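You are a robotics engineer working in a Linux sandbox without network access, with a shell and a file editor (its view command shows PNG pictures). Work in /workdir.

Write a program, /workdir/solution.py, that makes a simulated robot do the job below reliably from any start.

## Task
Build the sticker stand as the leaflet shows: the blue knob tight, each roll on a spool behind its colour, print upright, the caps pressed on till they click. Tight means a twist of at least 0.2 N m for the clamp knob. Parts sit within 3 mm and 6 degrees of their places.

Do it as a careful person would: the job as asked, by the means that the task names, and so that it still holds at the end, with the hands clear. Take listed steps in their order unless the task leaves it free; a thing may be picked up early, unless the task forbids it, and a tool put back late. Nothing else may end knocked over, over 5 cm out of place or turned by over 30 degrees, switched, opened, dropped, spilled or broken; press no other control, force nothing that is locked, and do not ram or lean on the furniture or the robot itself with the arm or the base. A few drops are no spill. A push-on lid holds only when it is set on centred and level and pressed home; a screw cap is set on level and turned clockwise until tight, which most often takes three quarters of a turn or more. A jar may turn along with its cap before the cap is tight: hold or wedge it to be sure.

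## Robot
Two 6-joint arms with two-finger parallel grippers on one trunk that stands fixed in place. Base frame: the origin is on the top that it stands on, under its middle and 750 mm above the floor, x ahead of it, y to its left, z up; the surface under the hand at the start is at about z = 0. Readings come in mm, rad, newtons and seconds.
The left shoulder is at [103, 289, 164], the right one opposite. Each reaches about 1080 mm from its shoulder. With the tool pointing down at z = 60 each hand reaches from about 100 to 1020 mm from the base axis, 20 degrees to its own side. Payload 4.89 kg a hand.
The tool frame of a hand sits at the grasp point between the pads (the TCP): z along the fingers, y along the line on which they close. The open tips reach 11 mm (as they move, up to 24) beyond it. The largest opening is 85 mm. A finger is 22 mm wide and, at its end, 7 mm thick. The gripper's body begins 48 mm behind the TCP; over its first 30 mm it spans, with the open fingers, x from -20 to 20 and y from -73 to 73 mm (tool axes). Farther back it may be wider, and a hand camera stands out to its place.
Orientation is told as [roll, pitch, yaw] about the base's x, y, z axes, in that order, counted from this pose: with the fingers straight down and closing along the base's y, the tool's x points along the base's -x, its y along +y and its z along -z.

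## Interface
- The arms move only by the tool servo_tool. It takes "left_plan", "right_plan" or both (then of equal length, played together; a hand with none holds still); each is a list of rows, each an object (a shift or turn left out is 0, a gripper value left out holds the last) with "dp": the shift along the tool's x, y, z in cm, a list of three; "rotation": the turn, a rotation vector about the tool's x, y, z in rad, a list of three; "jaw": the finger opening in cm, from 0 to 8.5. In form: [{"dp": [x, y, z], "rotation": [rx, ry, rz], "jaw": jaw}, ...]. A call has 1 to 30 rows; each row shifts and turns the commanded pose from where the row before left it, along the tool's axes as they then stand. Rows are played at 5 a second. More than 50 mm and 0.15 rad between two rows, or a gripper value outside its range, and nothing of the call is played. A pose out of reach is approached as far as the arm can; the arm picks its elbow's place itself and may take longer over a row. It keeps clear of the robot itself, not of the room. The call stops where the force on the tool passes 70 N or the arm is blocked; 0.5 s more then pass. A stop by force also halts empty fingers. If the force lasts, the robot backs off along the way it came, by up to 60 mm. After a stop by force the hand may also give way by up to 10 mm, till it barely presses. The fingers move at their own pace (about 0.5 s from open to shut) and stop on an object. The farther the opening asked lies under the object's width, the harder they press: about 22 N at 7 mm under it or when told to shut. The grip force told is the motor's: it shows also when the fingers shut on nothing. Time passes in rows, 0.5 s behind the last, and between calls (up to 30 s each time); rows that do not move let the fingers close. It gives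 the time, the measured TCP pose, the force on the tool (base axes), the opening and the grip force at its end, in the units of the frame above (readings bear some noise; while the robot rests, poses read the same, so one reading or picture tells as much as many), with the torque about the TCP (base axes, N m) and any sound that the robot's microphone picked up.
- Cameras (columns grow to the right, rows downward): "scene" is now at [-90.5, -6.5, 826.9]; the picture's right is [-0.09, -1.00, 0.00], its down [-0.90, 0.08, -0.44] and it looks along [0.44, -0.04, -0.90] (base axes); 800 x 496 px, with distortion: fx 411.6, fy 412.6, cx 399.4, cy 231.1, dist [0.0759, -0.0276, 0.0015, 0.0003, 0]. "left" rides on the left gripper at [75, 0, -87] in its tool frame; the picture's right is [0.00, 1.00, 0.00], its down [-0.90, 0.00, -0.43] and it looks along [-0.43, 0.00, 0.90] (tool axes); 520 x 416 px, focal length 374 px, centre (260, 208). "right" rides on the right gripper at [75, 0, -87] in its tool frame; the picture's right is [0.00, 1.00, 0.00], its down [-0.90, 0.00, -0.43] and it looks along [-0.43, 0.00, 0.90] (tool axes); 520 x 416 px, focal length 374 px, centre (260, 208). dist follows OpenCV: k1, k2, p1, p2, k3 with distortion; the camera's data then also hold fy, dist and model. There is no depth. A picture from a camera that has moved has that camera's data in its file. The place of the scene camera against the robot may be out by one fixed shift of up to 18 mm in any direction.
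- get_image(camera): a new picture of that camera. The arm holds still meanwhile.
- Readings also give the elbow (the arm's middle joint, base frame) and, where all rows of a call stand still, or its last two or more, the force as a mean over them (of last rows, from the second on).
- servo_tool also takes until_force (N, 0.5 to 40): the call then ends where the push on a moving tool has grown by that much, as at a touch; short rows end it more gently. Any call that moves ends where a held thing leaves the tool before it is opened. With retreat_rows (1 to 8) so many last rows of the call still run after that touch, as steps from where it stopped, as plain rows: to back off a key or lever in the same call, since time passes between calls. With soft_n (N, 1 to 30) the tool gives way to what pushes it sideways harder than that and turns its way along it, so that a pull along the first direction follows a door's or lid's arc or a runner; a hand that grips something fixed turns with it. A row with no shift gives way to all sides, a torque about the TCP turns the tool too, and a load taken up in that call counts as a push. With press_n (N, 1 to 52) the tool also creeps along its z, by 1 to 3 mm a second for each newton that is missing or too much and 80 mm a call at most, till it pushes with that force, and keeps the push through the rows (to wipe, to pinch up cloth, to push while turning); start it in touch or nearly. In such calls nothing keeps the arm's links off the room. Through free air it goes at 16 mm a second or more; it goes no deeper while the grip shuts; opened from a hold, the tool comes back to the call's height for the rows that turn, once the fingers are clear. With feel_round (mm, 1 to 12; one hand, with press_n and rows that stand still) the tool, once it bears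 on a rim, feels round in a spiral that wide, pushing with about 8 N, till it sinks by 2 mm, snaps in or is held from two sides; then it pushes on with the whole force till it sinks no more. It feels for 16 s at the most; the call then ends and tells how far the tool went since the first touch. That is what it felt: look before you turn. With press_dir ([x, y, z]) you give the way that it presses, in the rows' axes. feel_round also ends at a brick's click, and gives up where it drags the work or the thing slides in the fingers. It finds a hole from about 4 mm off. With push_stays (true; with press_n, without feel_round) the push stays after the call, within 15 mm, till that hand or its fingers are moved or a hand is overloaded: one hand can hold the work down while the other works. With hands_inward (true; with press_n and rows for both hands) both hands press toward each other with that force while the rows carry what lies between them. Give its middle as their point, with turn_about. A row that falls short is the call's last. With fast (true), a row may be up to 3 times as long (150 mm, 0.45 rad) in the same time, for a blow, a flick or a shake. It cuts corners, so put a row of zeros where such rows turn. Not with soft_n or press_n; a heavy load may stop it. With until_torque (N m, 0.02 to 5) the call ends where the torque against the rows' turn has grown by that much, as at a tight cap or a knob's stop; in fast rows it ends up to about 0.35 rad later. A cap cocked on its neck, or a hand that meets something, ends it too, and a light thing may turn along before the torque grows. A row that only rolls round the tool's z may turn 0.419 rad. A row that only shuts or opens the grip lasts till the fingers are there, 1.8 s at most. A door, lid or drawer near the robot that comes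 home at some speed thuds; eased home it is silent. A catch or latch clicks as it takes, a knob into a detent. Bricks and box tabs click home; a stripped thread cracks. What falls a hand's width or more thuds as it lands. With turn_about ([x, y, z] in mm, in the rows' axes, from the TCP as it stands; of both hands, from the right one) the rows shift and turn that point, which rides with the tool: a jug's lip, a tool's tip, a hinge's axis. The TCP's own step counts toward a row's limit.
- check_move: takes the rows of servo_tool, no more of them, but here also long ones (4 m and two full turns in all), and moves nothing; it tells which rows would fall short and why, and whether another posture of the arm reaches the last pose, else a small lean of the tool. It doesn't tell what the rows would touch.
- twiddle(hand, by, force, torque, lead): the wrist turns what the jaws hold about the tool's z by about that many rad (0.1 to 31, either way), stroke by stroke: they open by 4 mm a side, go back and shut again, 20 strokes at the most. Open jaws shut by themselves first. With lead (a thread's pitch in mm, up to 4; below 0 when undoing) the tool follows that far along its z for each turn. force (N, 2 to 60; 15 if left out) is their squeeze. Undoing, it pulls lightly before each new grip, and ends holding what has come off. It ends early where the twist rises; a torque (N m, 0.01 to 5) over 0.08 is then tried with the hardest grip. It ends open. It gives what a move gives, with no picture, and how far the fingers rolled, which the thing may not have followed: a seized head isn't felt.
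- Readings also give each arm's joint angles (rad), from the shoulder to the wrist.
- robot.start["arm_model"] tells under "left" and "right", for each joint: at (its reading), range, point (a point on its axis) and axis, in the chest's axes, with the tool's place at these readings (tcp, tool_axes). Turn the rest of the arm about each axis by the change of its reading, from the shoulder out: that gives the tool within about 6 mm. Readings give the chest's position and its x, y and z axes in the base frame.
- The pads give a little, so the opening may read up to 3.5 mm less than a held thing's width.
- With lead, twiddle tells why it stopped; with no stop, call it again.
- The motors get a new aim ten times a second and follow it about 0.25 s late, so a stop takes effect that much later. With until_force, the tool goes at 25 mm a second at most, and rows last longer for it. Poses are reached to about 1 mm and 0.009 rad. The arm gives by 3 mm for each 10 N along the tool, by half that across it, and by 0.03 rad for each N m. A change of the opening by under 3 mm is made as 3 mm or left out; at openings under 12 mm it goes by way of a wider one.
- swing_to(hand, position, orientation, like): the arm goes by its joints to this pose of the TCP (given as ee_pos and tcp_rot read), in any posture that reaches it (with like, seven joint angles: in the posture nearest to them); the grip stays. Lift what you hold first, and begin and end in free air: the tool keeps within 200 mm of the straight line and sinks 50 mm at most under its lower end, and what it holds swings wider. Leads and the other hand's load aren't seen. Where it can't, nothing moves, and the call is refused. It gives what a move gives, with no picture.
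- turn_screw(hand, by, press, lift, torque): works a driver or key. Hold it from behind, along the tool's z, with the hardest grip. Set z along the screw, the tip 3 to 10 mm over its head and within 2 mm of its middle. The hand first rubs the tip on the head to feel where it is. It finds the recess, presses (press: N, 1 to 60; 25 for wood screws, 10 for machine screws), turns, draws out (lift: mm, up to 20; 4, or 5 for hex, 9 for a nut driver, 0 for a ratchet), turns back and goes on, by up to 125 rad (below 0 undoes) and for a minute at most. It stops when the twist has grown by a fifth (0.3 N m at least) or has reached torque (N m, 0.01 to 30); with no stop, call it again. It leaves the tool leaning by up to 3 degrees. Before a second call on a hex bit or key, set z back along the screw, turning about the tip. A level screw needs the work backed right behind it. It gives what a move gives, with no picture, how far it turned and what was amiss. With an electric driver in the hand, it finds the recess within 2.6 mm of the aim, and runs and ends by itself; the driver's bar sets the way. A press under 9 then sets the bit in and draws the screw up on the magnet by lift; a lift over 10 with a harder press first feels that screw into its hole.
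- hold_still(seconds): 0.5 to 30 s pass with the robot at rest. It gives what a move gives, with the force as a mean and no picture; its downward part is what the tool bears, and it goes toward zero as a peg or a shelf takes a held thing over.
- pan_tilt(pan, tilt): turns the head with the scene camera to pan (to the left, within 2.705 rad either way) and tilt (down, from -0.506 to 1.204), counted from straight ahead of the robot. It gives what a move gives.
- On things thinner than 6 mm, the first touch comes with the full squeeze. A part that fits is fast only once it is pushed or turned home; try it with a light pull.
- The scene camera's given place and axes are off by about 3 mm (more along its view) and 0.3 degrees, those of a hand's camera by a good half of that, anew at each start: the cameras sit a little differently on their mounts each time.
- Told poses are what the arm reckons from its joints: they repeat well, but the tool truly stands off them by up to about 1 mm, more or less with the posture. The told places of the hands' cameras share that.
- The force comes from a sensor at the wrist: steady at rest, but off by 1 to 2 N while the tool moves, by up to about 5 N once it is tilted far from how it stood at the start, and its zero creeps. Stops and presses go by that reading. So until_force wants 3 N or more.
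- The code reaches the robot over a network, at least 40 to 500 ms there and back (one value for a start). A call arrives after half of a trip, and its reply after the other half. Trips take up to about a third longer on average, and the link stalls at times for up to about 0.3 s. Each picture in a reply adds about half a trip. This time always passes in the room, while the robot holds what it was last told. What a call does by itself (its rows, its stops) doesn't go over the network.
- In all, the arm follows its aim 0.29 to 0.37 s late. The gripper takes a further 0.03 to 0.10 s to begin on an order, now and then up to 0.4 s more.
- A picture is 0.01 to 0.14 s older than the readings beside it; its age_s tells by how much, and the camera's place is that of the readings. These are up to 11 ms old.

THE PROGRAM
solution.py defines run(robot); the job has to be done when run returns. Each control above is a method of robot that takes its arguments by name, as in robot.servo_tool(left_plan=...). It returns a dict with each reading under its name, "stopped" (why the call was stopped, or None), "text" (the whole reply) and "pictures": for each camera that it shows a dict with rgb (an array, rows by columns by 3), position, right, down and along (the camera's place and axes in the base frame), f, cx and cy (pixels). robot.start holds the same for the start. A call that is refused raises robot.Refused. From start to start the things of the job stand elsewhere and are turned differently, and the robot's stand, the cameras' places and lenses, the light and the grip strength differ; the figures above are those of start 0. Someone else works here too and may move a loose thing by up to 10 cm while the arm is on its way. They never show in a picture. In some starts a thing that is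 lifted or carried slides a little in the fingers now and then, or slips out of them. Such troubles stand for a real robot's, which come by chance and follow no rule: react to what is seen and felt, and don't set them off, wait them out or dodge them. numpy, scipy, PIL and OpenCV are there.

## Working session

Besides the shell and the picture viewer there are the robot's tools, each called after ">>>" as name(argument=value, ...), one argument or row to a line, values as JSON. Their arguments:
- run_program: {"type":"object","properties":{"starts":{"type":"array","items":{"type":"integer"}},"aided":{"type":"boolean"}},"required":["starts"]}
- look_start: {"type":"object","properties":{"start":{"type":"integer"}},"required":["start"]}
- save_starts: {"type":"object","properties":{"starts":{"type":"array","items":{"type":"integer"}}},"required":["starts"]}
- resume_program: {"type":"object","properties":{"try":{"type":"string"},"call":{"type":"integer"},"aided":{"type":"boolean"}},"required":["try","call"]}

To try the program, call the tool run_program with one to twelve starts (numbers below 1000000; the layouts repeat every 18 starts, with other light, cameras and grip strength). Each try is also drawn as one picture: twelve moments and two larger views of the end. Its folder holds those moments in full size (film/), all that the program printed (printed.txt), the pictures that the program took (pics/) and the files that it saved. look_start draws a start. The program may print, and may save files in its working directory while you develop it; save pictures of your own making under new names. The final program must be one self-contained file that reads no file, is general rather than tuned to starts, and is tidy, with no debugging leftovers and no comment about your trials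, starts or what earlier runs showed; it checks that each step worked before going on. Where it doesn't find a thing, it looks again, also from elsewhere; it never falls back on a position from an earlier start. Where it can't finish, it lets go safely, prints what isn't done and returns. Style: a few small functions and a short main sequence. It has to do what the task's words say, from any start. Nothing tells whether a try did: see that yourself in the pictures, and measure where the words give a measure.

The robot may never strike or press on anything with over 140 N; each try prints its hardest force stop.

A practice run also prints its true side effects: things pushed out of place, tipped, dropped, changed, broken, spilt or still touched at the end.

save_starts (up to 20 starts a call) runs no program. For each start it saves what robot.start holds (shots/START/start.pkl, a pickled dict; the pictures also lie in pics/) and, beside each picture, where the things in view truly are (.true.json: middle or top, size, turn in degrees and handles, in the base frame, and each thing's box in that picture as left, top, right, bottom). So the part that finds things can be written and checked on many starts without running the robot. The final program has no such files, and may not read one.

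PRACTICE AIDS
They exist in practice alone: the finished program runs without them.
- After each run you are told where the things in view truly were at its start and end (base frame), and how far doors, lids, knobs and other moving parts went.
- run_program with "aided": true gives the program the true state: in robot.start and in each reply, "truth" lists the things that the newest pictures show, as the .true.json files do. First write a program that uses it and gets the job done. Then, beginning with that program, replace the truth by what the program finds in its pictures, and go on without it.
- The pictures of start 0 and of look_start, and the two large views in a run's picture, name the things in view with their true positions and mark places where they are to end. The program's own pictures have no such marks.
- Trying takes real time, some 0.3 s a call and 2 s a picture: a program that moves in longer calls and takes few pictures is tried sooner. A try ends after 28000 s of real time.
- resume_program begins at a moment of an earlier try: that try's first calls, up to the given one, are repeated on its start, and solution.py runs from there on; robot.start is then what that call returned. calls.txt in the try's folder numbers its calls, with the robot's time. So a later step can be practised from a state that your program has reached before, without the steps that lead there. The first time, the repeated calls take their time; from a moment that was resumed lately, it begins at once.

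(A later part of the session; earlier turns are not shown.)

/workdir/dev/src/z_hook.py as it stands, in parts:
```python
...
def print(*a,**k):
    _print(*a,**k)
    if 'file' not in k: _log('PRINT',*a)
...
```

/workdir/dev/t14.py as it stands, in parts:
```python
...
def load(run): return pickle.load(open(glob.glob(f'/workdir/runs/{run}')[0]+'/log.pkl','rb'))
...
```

>>> run_program(
  starts=[920011,930002,940009,950004,960015,970006,980013,990001,925017,935008,945010,955003],
)

```text
start 920011: the program ran to its end; ended at 315 s after 226 calls; force stops 0; side effects: none; picture: runs/047_start920011/film.png
truly, at the start (base frame, mm): roll spool middle [374.0, 152.0, 32.0], turned -99.0 degrees; red sticker roll middle [365.0, -420.0, 28.0], turned -90.0 degrees; roll spool middle [235.0, 155.0, 32.0], turned -90.0 degrees; yellow sticker roll middle [285.0, -325.0, 28.0], turned -90.0 degrees; roll spool middle [300.0, 260.0, 32.0], turned -90.0 degrees; green sticker roll middle [380.0, -325.0, 28.0], turned -90.0 degrees; guide bar middle [188.0, -90.0, 34.0], turned -90.0 degrees; spindle cap middle [200.0, -325.0, 19.0], turned -90.0 degrees; spindle cap middle [205.0, -400.0, 19.0], turned -90.0 degrees; spindle cap middle [280.0, -415.0, 19.0], turned -90.0 degrees; clamp knob middle [200.0, 245.0, 17.0], turned -90.0 degrees; leaflet middle [547.0, 10.0, 133.0], turned -90.0 degrees; sticker stand base middle [320.0, -90.0, 45.0], turned -90.0 degrees; sticker kit board middle [295.0, -90.0, 19.0], turned -90.0 degrees
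truly, at the end (base frame, mm): roll spool middle [374.0, 152.0, 32.0], turned -99.0 degrees; red sticker roll middle [365.0, -420.0, 28.0], turned -90.0 degrees; roll spool middle [235.0, 155.0, 32.0], turned -90.0 degrees; roll spool middle [300.0, 260.0, 32.0], turned -90.0 degrees; guide bar middle [223.0, -91.0, 34.0], turned -90.0 degrees; spindle cap middle [200.0, -325.0, 19.0], turned -90.0 degrees; spindle cap middle [205.0, -400.0, 19.0], turned -90.0 degrees; spindle cap middle [280.0, -415.0, 19.0], turned -90.0 degrees; clamp knob middle [200.0, 245.0, 17.0], turned -90.0 degrees; sticker stand base middle [320.0, -90.0, 45.0], turned -90.0 degrees; sticker kit board middle [295.0, -90.0, 19.0], turned -90.0 degrees; leaflet middle [547.0, 10.0, 133.0], turned -90.0 degrees
guide bar: it slipped out of the fingers
guide bar: it slipped out of the fingers
guide bar: it slipped out of the fingers
guide bar: the fingers met something
guide bar: the fingers met something
guide bar: the fingers met something
guide bar: the fingers met something
guide bar: the fingers met something
guide bar: the fingers met something
guide bar: the fingers met something
Stopped: the guide bar could not be fitted. Not fitted: guide bar, clamp knob, spool, spool, spool, red roll, yellow roll, green roll, cap, cap, cap.

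start 930002: the program ran to its end; ended at 673 s after 338 calls; force stops 0; side effects: none; picture: runs/047_start930002/film.png
truly, at the start (base frame, mm): roll spool middle [360.0, 250.0, 32.0], turned -90.0 degrees; red sticker roll middle [365.0, -320.0, 28.0], turned -90.0 degrees; roll spool middle [235.0, 255.0, 32.0], turned -90.0 degrees; yellow sticker roll middle [285.0, -225.0, 28.0], turned -90.0 degrees; roll spool middle [300.0, 360.0, 32.0], turned -90.0 degrees; green sticker roll middle [380.0, -225.0, 28.0], turned -90.0 degrees; guide bar middle [188.0, 10.0, 34.0], turned -90.0 degrees; spindle cap middle [200.0, -225.0, 19.0], turned -90.0 degrees; spindle cap middle [205.0, -300.0, 19.0], turned -90.0 degrees; spindle cap middle [280.0, -315.0, 19.0], turned -90.0 degrees; leaflet middle [545.0, 10.0, 133.0], turned -90.0 degrees; sticker stand base middle [320.0, 10.0, 45.0], turned -90.0 degrees; sticker kit board middle [295.0, 10.0, 19.0], turned -90.0 degrees
truly, at the end (base frame, mm): roll spool middle [356.0, -90.0, 47.0], turned -90.0 degrees; red sticker roll middle [356.0, 109.0, 47.0], turned -90.0 degrees; roll spool middle [355.0, 9.0, 47.0], turned -90.0 degrees; yellow sticker roll middle [355.0, 9.0, 47.0], turned -90.0 degrees; roll spool middle [355.0, 109.0, 47.0], turned -90.0 degrees; green sticker roll middle [356.0, -91.0, 47.0], turned -90.0 degrees; guide bar middle [265.0, 9.0, 46.0], turned -90.0 degrees; spindle cap middle [355.0, 110.0, 81.0], turned -90.0 degrees; spindle cap middle [355.0, -90.0, 81.0], turned -90.0 degrees; spindle cap middle [355.0, 10.0, 81.0], turned -90.0 degrees; clamp knob middle [265.0, 10.0, 41.0], turned -105.0 degrees; leaflet middle [545.0, 10.0, 133.0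], turned -90.0 degrees; sticker stand base middle [320.0, 10.0, 45.0], turned -90.0 degrees; sticker kit board middle [295.0, 10.0, 19.0], turned -90.0 degrees
The sticker stand is built.

start 940009: the program ran to its end; ended at 632 s after 345 calls; force stops 0; side effects: none; picture: runs/047_start940009/film.png
truly, at the start (base frame, mm): roll spool middle [374.0, 152.0, 32.0], turned -99.0 degrees; red sticker roll middle [365.0, -420.0, 28.0], turned -90.0 degrees; roll spool middle [235.0, 155.0, 32.0], turned -90.0 degrees; yellow sticker roll middle [285.0, -325.0, 28.0], turned -90.0 degrees; roll spool middle [300.0, 260.0, 32.0], turned -90.0 degrees; green sticker roll middle [380.0, -325.0, 28.0], turned -90.0 degrees; guide bar middle [188.0, -90.0, 34.0], turned -90.0 degrees; spindle cap middle [200.0, -325.0, 19.0], turned -90.0 degrees; spindle cap middle [205.0, -400.0, 19.0], turned -90.0 degrees; spindle cap middle [280.0, -415.0, 19.0], turned -90.0 degrees; clamp knob middle [200.0, 245.0, 17.0], turned -90.0 degrees; leaflet middle [547.0, 10.0, 133.0], turned -90.0 degrees; sticker stand base middle [320.0, -90.0, 45.0], turned -90.0 degrees; sticker kit board middle [295.0, -90.0, 19.0], turned -90.0 degrees
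truly, at the end (base frame, mm): roll spool middle [355.0, -191.0, 47.0], turned -99.0 degrees; red sticker roll middle [355.0, 10.0, 47.0], turned -90.0 degrees; roll spool middle [355.0, -90.0, 47.0], turned -90.0 degrees; yellow sticker roll middle [355.0, -90.0, 47.0], turned -90.0 degrees; roll spool middle [355.0, 10.0, 47.0], turned -90.0 degrees; green sticker roll middle [355.0, -191.0, 47.0], turned -90.0 degrees; guide bar middle [265.0, -90.0, 46.0], turned -90.0 degrees; spindle cap middle [355.0, 10.0, 81.0], turned -90.0 degrees; spindle cap middle [355.0, -190.0, 81.0], turned -137.0 degrees; spindle cap middle [355.0, -90.0, 81.0], turned -90.0 degrees; clamp knob middle [265.0, -90.0, 41.0], turned -121.0 degrees; leaflet middle [547.0, 10.0, 133.0], turned -90.0 degrees; sticker stand base middle [320.0, -90.0, 45.0], turned -90.0 degrees; sticker kit board middle [295.0, -90.0, 19.0], turned -90.0 degrees
The sticker stand is built.

start 950004: the program ran to its end; ended at 612 s after 337 calls; force stops 0; side effects: none; picture: runs/047_start950004/film.png
truly, at the start (base frame, mm): roll spool middle [360.0, 200.0, 32.0], turned -90.0 degrees; red sticker roll middle [365.0, -370.0, 28.0], turned -90.0 degrees; roll spool middle [235.0, 205.0, 32.0], turned -90.0 degrees; yellow sticker roll middle [285.0, -275.0, 28.0], turned -90.0 degrees; roll spool middle [300.0, 310.0, 32.0], turned -90.0 degrees; green sticker roll middle [380.0, -275.0, 28.0], turned -90.0 degrees; guide bar middle [188.0, -40.0, 34.0], turned -90.0 degrees; spindle cap middle [200.0, -275.0, 19.0], turned -90.0 degrees; spindle cap middle [205.0, -350.0, 19.0], turned -90.0 degrees; spindle cap middle [280.0, -365.0, 19.0], turned -90.0 degrees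; clamp knob middle [200.0, 295.0, 17.0], turned -90.0 degrees; leaflet middle [545.0, -40.0, 133.0], turned -90.0 degrees; sticker stand base middle [320.0, -40.0, 45.0], turned -90.0 degrees; sticker kit board middle [295.0, -40.0, 19.0], turned -90.0 degrees
truly, at the end (base frame, mm): roll spool middle [354.0, -140.0, 47.0], turned -90.0 degrees; red sticker roll middle [354.0, 60.0, 47.0], turned -90.0 degrees; roll spool middle [354.0, -40.0, 47.0], turned -90.0 degrees; yellow sticker roll middle [355.0, -40.0, 47.0], turned -90.0 degrees; roll spool middle [355.0, 60.0, 47.0], turned -90.0 degrees; green sticker roll middle [355.0, -140.0, 47.0], turned -90.0 degrees; guide bar middle [264.0, -41.0, 46.0], turned -90.0 degrees; spindle cap middle [354.0, 60.0, 81.0], turned -90.0 degrees; spindle cap middle [354.0, -140.0, 81.0], turned -68.0 degrees; spindle cap middle [354.0, -40.0, 81.0], turned -90.0 degrees; clamp knob middle [264.0, -40.0, 41.0], turned -125.0 degrees; leaflet middle [545.0, -40.0, 133.0], turned -90.0 degrees; sticker stand base middle [319.0, -40.0, 45.0], turned -90.0 degrees; sticker kit board middle [295.0, -40.0, 19.0], turned -90.0 degrees
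The sticker stand is built.

start 960015: the program ran to its end; ended at 656 s after 366 calls; force stops 0; side effects: none; picture: runs/047_start960015/film.png
truly, at the start (base frame, mm): roll spool middle [360.0, 200.0, 32.0], turned -90.0 degrees; red sticker roll middle [365.0, -370.0, 28.0], turned -90.0 degrees; roll spool middle [235.0, 205.0, 32.0], turned -90.0 degrees; yellow sticker roll middle [298.0, -270.0, 28.0], turned 154.0 degrees; roll spool middle [300.0, 310.0, 32.0], turned -90.0 degrees; green sticker roll middle [394.0, -277.0, 28.0], turned 110.0 degrees; guide bar middle [188.0, -40.0, 34.0], turned -90.0 degrees; spindle cap middle [200.0, -275.0, 19.0], turned -90.0 degrees; spindle cap middle [205.0, -350.0, 19.0], turned -90.0 degrees; spindle cap middle [295.0, -347.0, 19.0], turned -107.0 degrees; clamp knob middle [200.0, 295.0, 17.0], turned -90.0 degrees; leaflet middle [545.0, -40.0, 133.0], turned -90.0 degrees; sticker stand base middle [320.0, -40.0, 45.0], turned -90.0 degrees; sticker kit board middle [295.0, -40.0, 19.0], turned -90.0 degrees
truly, at the end (base frame, mm): roll spool middle [355.0, -141.0, 47.0], turned -90.0 degrees; red sticker roll middle [356.0, 60.0, 47.0], turned -92.0 degrees; roll spool middle [356.0, -40.0, 47.0], turned -90.0 degrees; yellow sticker roll middle [355.0, -40.0, 47.0], turned 154.0 degrees; roll spool middle [355.0, 60.0, 47.0], turned -90.0 degrees; green sticker roll middle [356.0, -140.0, 47.0], turned 110.0 degrees; guide bar middle [265.0, -41.0, 46.0], turned -90.0 degrees; spindle cap middle [355.0, 60.0, 81.0], turned -90.0 degrees; spindle cap middle [355.0, -140.0, 81.0], turned -68.0 degrees; spindle cap middle [355.0, -40.0, 81.0], turned -108.0 degrees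; clamp knob middle [265.0, -40.0, 41.0], turned -116.0 degrees; leaflet middle [545.0, -40.0, 133.0], turned -90.0 degrees; sticker stand base middle [320.0, -40.0, 45.0], turned -90.0 degrees; sticker kit board middle [295.0, -40.0, 19.0], turned -90.0 degrees
red roll: it is not where it was
The sticker stand is built.

start 970006: the program ran to its end; ended at 326 s after 220 calls; force stops 0; side effects: none; picture: runs/047_start970006/film.png
truly, at the start (base frame, mm): roll spool middle [360.0, 150.0, 32.0], turned -90.0 degrees; red sticker roll middle [351.0, -408.0, 28.0], turned 2.0 degrees; roll spool middle [235.0, 155.0, 32.0], turned -90.0 degrees; yellow sticker roll middle [285.0, -325.0, 28.0], turned -90.0 degrees; roll spool middle [300.0, 260.0, 32.0], turned -90.0 degrees; green sticker roll middle [380.0, -325.0, 28.0], turned -90.0 degrees; guide bar middle [110.0, -62.0, 26.0], turned -92.0 degrees; spindle cap middle [200.0, -325.0, 19.0], turned -90.0 degrees; spindle cap middle [280.0, -415.0, 19.0], turned -90.0 degrees; clamp knob middle [200.0, 245.0, 17.0], turned -90.0 degrees
truly, at the end (base frame, mm): roll spool middle [360.0, 150.0, 32.0], turned -90.0 degrees; roll spool middle [235.0, 155.0, 32.0], turned -90.0 degrees; roll spool middle [300.0, 260.0, 32.0], turned -90.0 degrees; green sticker roll middle [380.0, -325.0, 28.0], turned -90.0 degrees; guide bar middle [128.0, -66.0, 26.0], turned -92.0 degrees; spindle cap middle [205.0, -400.0, 19.0], turned -90.0 degrees; spindle cap middle [280.0, -415.0, 19.0], turned -90.0 degrees; clamp knob middle [200.0, 245.0, 17.0], turned -90.0 degrees; sticker kit board middle [295.0, -90.0, 19.0], turned -90.0 degrees; sticker stand base middle [320.0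, -90.0, 45.0], turned -90.0 degrees; leaflet middle [545.0, -90.0, 133.0], turned -90.0 degrees
guide bar: it slipped out of the fingers
guide bar: the fingers met something
guide bar: the fingers met something
guide bar: the fingers met something
guide bar: the fingers met something
guide bar: the fingers met something
guide bar: the fingers met something
guide bar: the fingers met something
guide bar: the fingers met something
guide bar: the fingers met something
Stopped: the guide bar could not be fitted. Not fitted: guide bar, clamp knob, spool, spool, spool, red roll, yellow roll, green roll, cap, cap, cap.

start 980013: the program ran to its end; ended at 622 s after 340 calls; force stops 0; side effects: none; picture: runs/047_start980013/film.png
truly, at the start (base frame, mm): roll spool middle [360.0, 200.0, 32.0], turned -90.0 degrees; red sticker roll middle [365.0, -370.0, 28.0], turned -90.0 degrees; roll spool middle [235.0, 205.0, 32.0], turned -90.0 degrees; yellow sticker roll middle [298.0, -270.0, 28.0], turned 154.0 degrees; roll spool middle [300.0, 310.0, 32.0], turned -90.0 degrees; green sticker roll middle [394.0, -277.0, 28.0], turned 110.0 degrees; guide bar middle [188.0, -40.0, 34.0], turned -90.0 degrees; spindle cap middle [200.0, -275.0, 19.0], turned -90.0 degrees; spindle cap middle [205.0, -350.0, 19.0], turned -90.0 degrees; spindle cap middle [295.0, -347.0, 19.0], turned -108.0 degrees; clamp knob middle [200.0, 295.0, 17.0], turned -90.0 degrees; leaflet middle [545.0, -40.0, 133.0], turned -90.0 degrees; sticker stand base middle [320.0, -40.0, 45.0], turned -90.0 degrees; sticker kit board middle [295.0, -40.0, 19.0], turned -90.0 degrees
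truly, at the end (base frame, mm): roll spool middle [355.0, -140.0, 47.0], turned -90.0 degrees; red sticker roll middle [355.0, 60.0, 47.0], turned -90.0 degrees; roll spool middle [355.0, -40.0, 47.0], turned -90.0 degrees; yellow sticker roll middle [356.0, -40.0, 47.0], turned 154.0 degrees; roll spool middle [355.0, 60.0, 47.0], turned -90.0 degrees; green sticker roll middle [355.0, -140.0, 47.0], turned 110.0 degrees; guide bar middle [266.0, -41.0, 46.0], turned -90.0 degrees; spindle cap middle [355.0, 60.0, 81.0], turned -90.0 degrees; spindle cap middle [355.0, -140.0, 81.0], turned -69.0 degrees; spindle cap middle [355.0, -40.0, 81.0], turned -108.0 degrees; clamp knob middle [265.0, -40.0, 41.0], turned -118.0 degrees; leaflet middle [545.0, -40.0, 133.0], turned -90.0 degrees; sticker stand base middle [320.0, -40.0, 45.0], turned -90.0 degrees; sticker kit board middle [295.0, -40.0, 19.0], turned -90.0 degrees
The sticker stand is built.

start 990001: the program ran to its end; ended at 688 s after 339 calls; force stops 0; side effects: none; picture: runs/047_start990001/film.png
truly, at the start (base frame, mm): roll spool middle [360.0, 200.0, 32.0], turned -90.0 degrees; red sticker roll middle [365.0, -370.0, 28.0], turned -90.0 degrees; roll spool middle [235.0, 205.0, 32.0], turned -90.0 degrees; yellow sticker roll middle [285.0, -275.0, 28.0], turned -90.0 degrees; roll spool middle [300.0, 310.0, 32.0], turned -90.0 degrees; green sticker roll middle [380.0, -275.0, 28.0], turned -90.0 degrees; guide bar middle [188.0, -40.0, 34.0], turned -90.0 degrees; spindle cap middle [200.0, -275.0, 19.0], turned -90.0 degrees; spindle cap middle [280.0, -365.0, 19.0], turned -90.0 degrees
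truly, at the end (base frame, mm): roll spool middle [355.0, -140.0, 47.0], turned -96.0 degrees; red sticker roll middle [355.0, 60.0, 47.0], turned -84.0 degrees; roll spool middle [355.0, -40.0, 47.0], turned -92.0 degrees; yellow sticker roll middle [355.0, -41.0, 47.0], turned -90.0 degrees; roll spool middle [355.0, 60.0, 47.0], turned -90.0 degrees; green sticker roll middle [356.0, -141.0, 47.0], turned -90.0 degrees; guide bar middle [266.0, -40.0, 46.0], turned -90.0 degrees; spindle cap middle [355.0, 60.0, 81.0], turned -90.0 degrees; spindle cap middle [355.0, -140.0, 81.0], turned -69.0 degrees; spindle cap middle [355.0, -40.0, 81.0], turned -90.0 degrees; clamp knob middle [265.0, -40.0, 41.0], turned -127.0 degrees; leaflet middle [545.0, -40.0, 133.0], turned -90.0 degrees; sticker stand base middle [320.0, -40.0, 45.0], turned -90.0 degrees; sticker kit board middle [295.0, -40.0, 19.0], turned -90.0 degrees
The sticker stand is built.

start 925017: the program ran to its end; ended at 761 s after 476 calls; force stops 0; side effects: none; picture: runs/047_start925017/film.png
truly, at the start (base frame, mm): roll spool middle [360.0, 150.0, 32.0], turned -90.0 degrees; red sticker roll middle [370.0, -436.0, 28.0], turned -2.0 degrees; roll spool middle [235.0, 155.0, 32.0], turned -90.0 degrees; yellow sticker roll middle [285.0, -325.0, 28.0], turned -90.0 degrees; roll spool middle [300.0, 260.0, 32.0], turned -90.0 degrees; green sticker roll middle [380.0, -325.0, 28.0], turned -90.0 degrees; guide bar middle [188.0, -90.0, 34.0], turned -90.0 degrees; spindle cap middle [200.0, -325.0, 19.0], turned -90.0 degrees; spindle cap middle [289.0, -414.0, 19.0], turned 52.0 degrees; clamp knob middle [194.0, 237.0, 17.0], turned -4.0 degrees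; leaflet middle [545.0, -90.0, 133.0], turned -90.0 degrees
truly, at the end (base frame, mm): roll spool middle [355.0, -190.0, 47.0], turned -90.0 degrees; red sticker roll middle [355.0, 10.0, 47.0], turned 1.0 degrees; roll spool middle [355.0, -91.0, 47.0], turned -90.0 degrees; yellow sticker roll middle [355.0, -91.0, 47.0], turned -90.0 degrees; roll spool middle [355.0, 10.0, 47.0], turned -90.0 degrees; green sticker roll middle [355.0, -191.0, 47.0], turned -90.0 degrees; guide bar middle [265.0, -90.0, 46.0], turned -90.0 degrees; spindle cap middle [355.0, 10.0, 81.0], turned -90.0 degrees; spindle cap middle [355.0, -190.0, 81.0], turned -136.0 degrees; spindle cap middle [355.0, -90.0, 81.0], turned 52.0 degrees; clamp knob middle [265.0, -90.0, 41.0], turned -34.0 degrees; leaflet middle [545.0, -90.0, 133.0], turned -90.0 degrees; sticker stand base middle [320.0, -90.0, 45.0], turned -90.0 degrees; sticker kit board middle [295.0, -90.0, 19.0], turned -90.0 degrees
spool: it slipped out of the fingers
red roll: it slipped out of the fingers
The sticker stand is built.

start 935008: the program ran to its end; ended at 748 s after 345 calls; force stops 0; side effects: none; picture: runs/047_start935008/film.png
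truly, at the start (base frame, mm): roll spool middle [360.0, 200.0, 32.0], turned -90.0 degrees; red sticker roll middle [377.0, -366.0, 28.0], turned 35.0 degrees; roll spool middle [235.0, 205.0, 32.0], turned -90.0 degrees; yellow sticker roll middle [285.0, -275.0, 28.0], turned -90.0 degrees; roll spool middle [300.0, 310.0, 32.0], turned -90.0 degrees; green sticker roll middle [380.0, -275.0, 28.0], turned -90.0 degrees; guide bar middle [105.0, -6.0, 26.0], turned -94.0 degrees; spindle cap middle [200.0, -275.0, 19.0], turned -90.0 degrees; spindle cap middle [280.0, -365.0, 19.0], turned -90.0 degrees
truly, at the end (base frame, mm): roll spool middle [355.0, -141.0, 47.0], turned -90.0 degrees; red sticker roll middle [355.0, 60.0, 47.0], turned 35.0 degrees; roll spool middle [355.0, -41.0, 47.0], turned -91.0 degrees; yellow sticker roll middle [355.0, -41.0, 47.0], turned -90.0 degrees; roll spool middle [355.0, 60.0, 47.0], turned -90.0 degrees; green sticker roll middle [355.0, -140.0, 47.0], turned -90.0 degrees; guide bar middle [265.0, -40.0, 46.0], turned -90.0 degrees; spindle cap middle [355.0, 60.0, 81.0], turned -90.0 degrees; spindle cap middle [355.0, -140.0, 81.0], turned -69.0 degrees; spindle cap middle [355.0, -40.0, 81.0], turned -90.0 degrees; clamp knob middle [265.0, -40.0, 41.0], turned -139.0 degrees; leaflet middle [545.0, -40.0, 133.0], turned -90.0 degrees; sticker stand base middle [320.0, -40.0, 45.0], turned -90.0 degrees; sticker kit board middle [295.0, -40.0, 19.0], turned -90.0 degrees
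The sticker stand is built.

start 945010: the program ran to its end; ended at 697 s after 396 calls; force stops 0; side effects: none; picture: runs/047_start945010/film.png
truly, at the start (base frame, mm): roll spool middle [360.0, 200.0, 32.0], turned -90.0 degrees; red sticker roll middle [365.0, -370.0, 28.0], turned -90.0 degrees; roll spool middle [235.0, 205.0, 32.0], turned -90.0 degrees; yellow sticker roll middle [274.0, -276.0, 28.0], turned 73.0 degrees; roll spool middle [300.0, 310.0, 32.0], turned -90.0 degrees; green sticker roll middle [380.0, -275.0, 28.0], turned -90.0 degrees; guide bar middle [188.0, -40.0, 34.0], turned -90.0 degrees; spindle cap middle [200.0, -275.0, 19.0], turned -90.0 degrees; spindle cap middle [205.0, -350.0, 19.0], turned -90.0 degrees; spindle cap middle [280.0, -365.0, 19.0], turned -90.0 degrees; clamp knob middle [207.0, 275.0, 17.0], turned 17.0 degrees; leaflet middle [545.0, -40.0, 133.0], turned -90.0 degrees; sticker stand base middle [320.0, -40.0, 45.0], turned -90.0 degrees; sticker kit board middle [295.0, -40.0, 19.0], turned -90.0 degrees
truly, at the end (base frame, mm): roll spool middle [355.0, -141.0, 47.0], turned -90.0 degrees; red sticker roll middle [355.0, 60.0, 47.0], turned -90.0 degrees; roll spool middle [355.0, -40.0, 47.0], turned -89.0 degrees; yellow sticker roll middle [355.0, -40.0, 47.0], turned 74.0 degrees; roll spool middle [355.0, 60.0, 47.0], turned -90.0 degrees; green sticker roll middle [355.0, -141.0, 47.0], turned -97.0 degrees; guide bar middle [264.0, -40.0, 46.0], turned -90.0 degrees; spindle cap middle [354.0, 60.0, 81.0], turned -100.0 degrees; spindle cap middle [355.0, -140.0, 81.0], turned -68.0 degrees; spindle cap middle [355.0, -40.0, 81.0], turned -90.0 degrees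; clamp knob middle [265.0, -41.0, 41.0], turned -9.0 degrees; leaflet middle [545.0, -40.0, 133.0], turned -90.0 degrees; sticker stand base middle [320.0, -41.0, 45.0], turned -90.0 degrees; sticker kit board middle [295.0, -40.0, 19.0], turned -90.0 degrees
red roll: it slipped out of the fingers
green roll: it slipped out of the fingers
The sticker stand is built.

start 955003: the program ran to its end; ended at 659 s after 343 calls; force stops 0; side effects: none; picture: runs/047_start955003/film.png
truly, at the start (base frame, mm): roll spool middle [374.0, 152.0, 32.0], turned -99.0 degrees; red sticker roll middle [365.0, -420.0, 28.0], turned -90.0 degrees; roll spool middle [235.0, 155.0, 32.0], turned -90.0 degrees; yellow sticker roll middle [285.0, -325.0, 28.0], turned -90.0 degrees; roll spool middle [300.0, 260.0, 32.0], turned -90.0 degrees; green sticker roll middle [380.0, -325.0, 28.0], turned -90.0 degrees; guide bar middle [188.0, -90.0, 34.0], turned -90.0 degrees; spindle cap middle [200.0, -325.0, 19.0], turned -90.0 degrees; spindle cap middle [205.0, -400.0, 19.0], turned -90.0 degrees; spindle cap middle [280.0, -415.0, 19.0], turned -90.0 degrees; clamp knob middle [200.0, 245.0, 17.0], turned -90.0 degrees; leaflet middle [547.0, 10.0, 133.0], turned -90.0 degrees; sticker stand base middle [320.0, -90.0, 45.0], turned -90.0 degrees; sticker kit board middle [295.0, -90.0, 19.0], turned -90.0 degrees
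truly, at the end (base frame, mm): roll spool middle [355.0, -190.0, 47.0], turned -99.0 degrees; red sticker roll middle [355.0, 10.0, 47.0], turned -94.0 degrees; roll spool middle [355.0, -90.0, 47.0], turned -90.0 degrees; yellow sticker roll middle [356.0, -90.0, 47.0], turned -90.0 degrees; roll spool middle [355.0, 10.0, 47.0], turned -90.0 degrees; green sticker roll middle [356.0, -190.0, 47.0], turned -90.0 degrees; guide bar middle [264.0, -90.0, 46.0], turned -90.0 degrees; spindle cap middle [355.0, 10.0, 81.0], turned -80.0 degrees; spindle cap middle [355.0, -190.0, 81.0], turned -136.0 degrees; spindle cap middle [355.0, -90.0, 81.0], turned -90.0 degrees; clamp knob middle [265.0, -90.0, 41.0], turned -115.0 degrees; leaflet middle [547.0, 10.0, 133.0], turned -90.0 degrees; sticker stand base middle [320.0, -90.0, 45.0], turned -90.0 degrees; sticker kit board middle [295.0, -90.0, 19.0], turned -90.0 degrees
The sticker stand is built.
```

```bash
cd /workdir/dev; cat > t26.py <<'E'
import glob,json,numpy as np,cv2,sys
run,a,b=sys.argv[1],int(sys.argv[2]),int(sys.argv[3])
fs=sorted(glob.glob(f'/workdir/runs/{run}/pics/*.json'),key=lambda s:int(s.split('/')[-1].split('_')[0]))
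C=[(f.replace('.json','.png'),json.load(open(f))) for f in fs if 'scene' not in f and 'true' not in f]
def rd(f): return (255*(cv2.imread(f)[::-1,::-1]/255.)**.7).astype(np.uint8)
ims=[]
for i,(f,c) in list(enumerate(C))[a:b]:
    print(i,f.split('/')[-1],np.round(c['position']).astype(int).tolist())
    im=cv2.resize(rd(f),(300,240)); cv2.putText(im,f"{i} {f.split('/')[-1][:-4]}",(2,14),0,.5,(0,255,255),1); ims.append(im)
cv2.imwrite(sys.argv[4],np.vstack([np.hstack((ims[i:i+5]+[ims[0]*0]*5)[:5]) for i in range(0,len(ims),5)]))
E
python3 t26.py 047_start920011 2 32 /tmp/m.png; python3 t26.py 047_start970006 2 22 /tmp/m1.png
```

```text
2 010_right.png [269, 1, 392]
3 013_right.png [270, 1, 392]
4 017_right.png [270, 1, 392]
5 021_right.png [268, 300, 391]
6 025_right.png [270, -300, 391]
7 028_right.png [187, -90, 392]
8 032_right.png [188, -164, 224]
9 040_right.png [188, -165, 122]
10 050_right.png [270, 1, 392]
11 053_right.png [264, -165, 237]
12 056_right.png [188, -88, 392]
13 060_right.png [187, -166, 223]
14 068_right.png [187, -164, 122]
15 078_right.png [269, 0, 392]
16 081_right.png [264, -165, 238]
17 084_right.png [187, -89, 392]
18 088_right.png [186, -167, 223]
19 096_right.png [186, -165, 122]
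20 107_right.png [270, 1, 392]
21 110_right.png [265, -165, 238]
22 113_right.png [263, -90, 392]
23 117_right.png [222, -166, 223]
24 131_right.png [271, -1, 392]
25 133_right.png [265, -165, 238]
26 136_right.png [222, -90, 392]
27 140_right.png [222, -166, 223]
28 154_right.png [270, 0, 392]
29 156_right.png [265, -166, 237]
30 159_right.png [223, -91, 392]
31 163_right.png [221, -166, 223]
2 011_right.png [270, 0, 392]
3 014_right.png [270, 0, 392]
4 017_right.png [269, 0, 392]
5 021_right.png [269, 299, 392]
6 025_right.png [270, -300, 392]
7 028_right.png [111, -64, 392]
8 032_right.png [107, -138, 222]
9 040_right.png [107, -138, 114]
10 052_right.png [270, -1, 392]
11 054_right.png [264, -166, 238]
12 058_right.png [174, -75, 392]
13 062_right.png [126, -142, 223]
14 076_right.png [270, -1, 392]
15 079_right.png [263, -166, 238]
16 082_right.png [128, -67, 392]
17 086_right.png [126, -143, 224]
18 101_right.png [270, -1, 392]
19 103_right.png [263, -166, 238]
20 107_right.png [128, -66, 392]
21 110_right.png [125, -142, 223]
```

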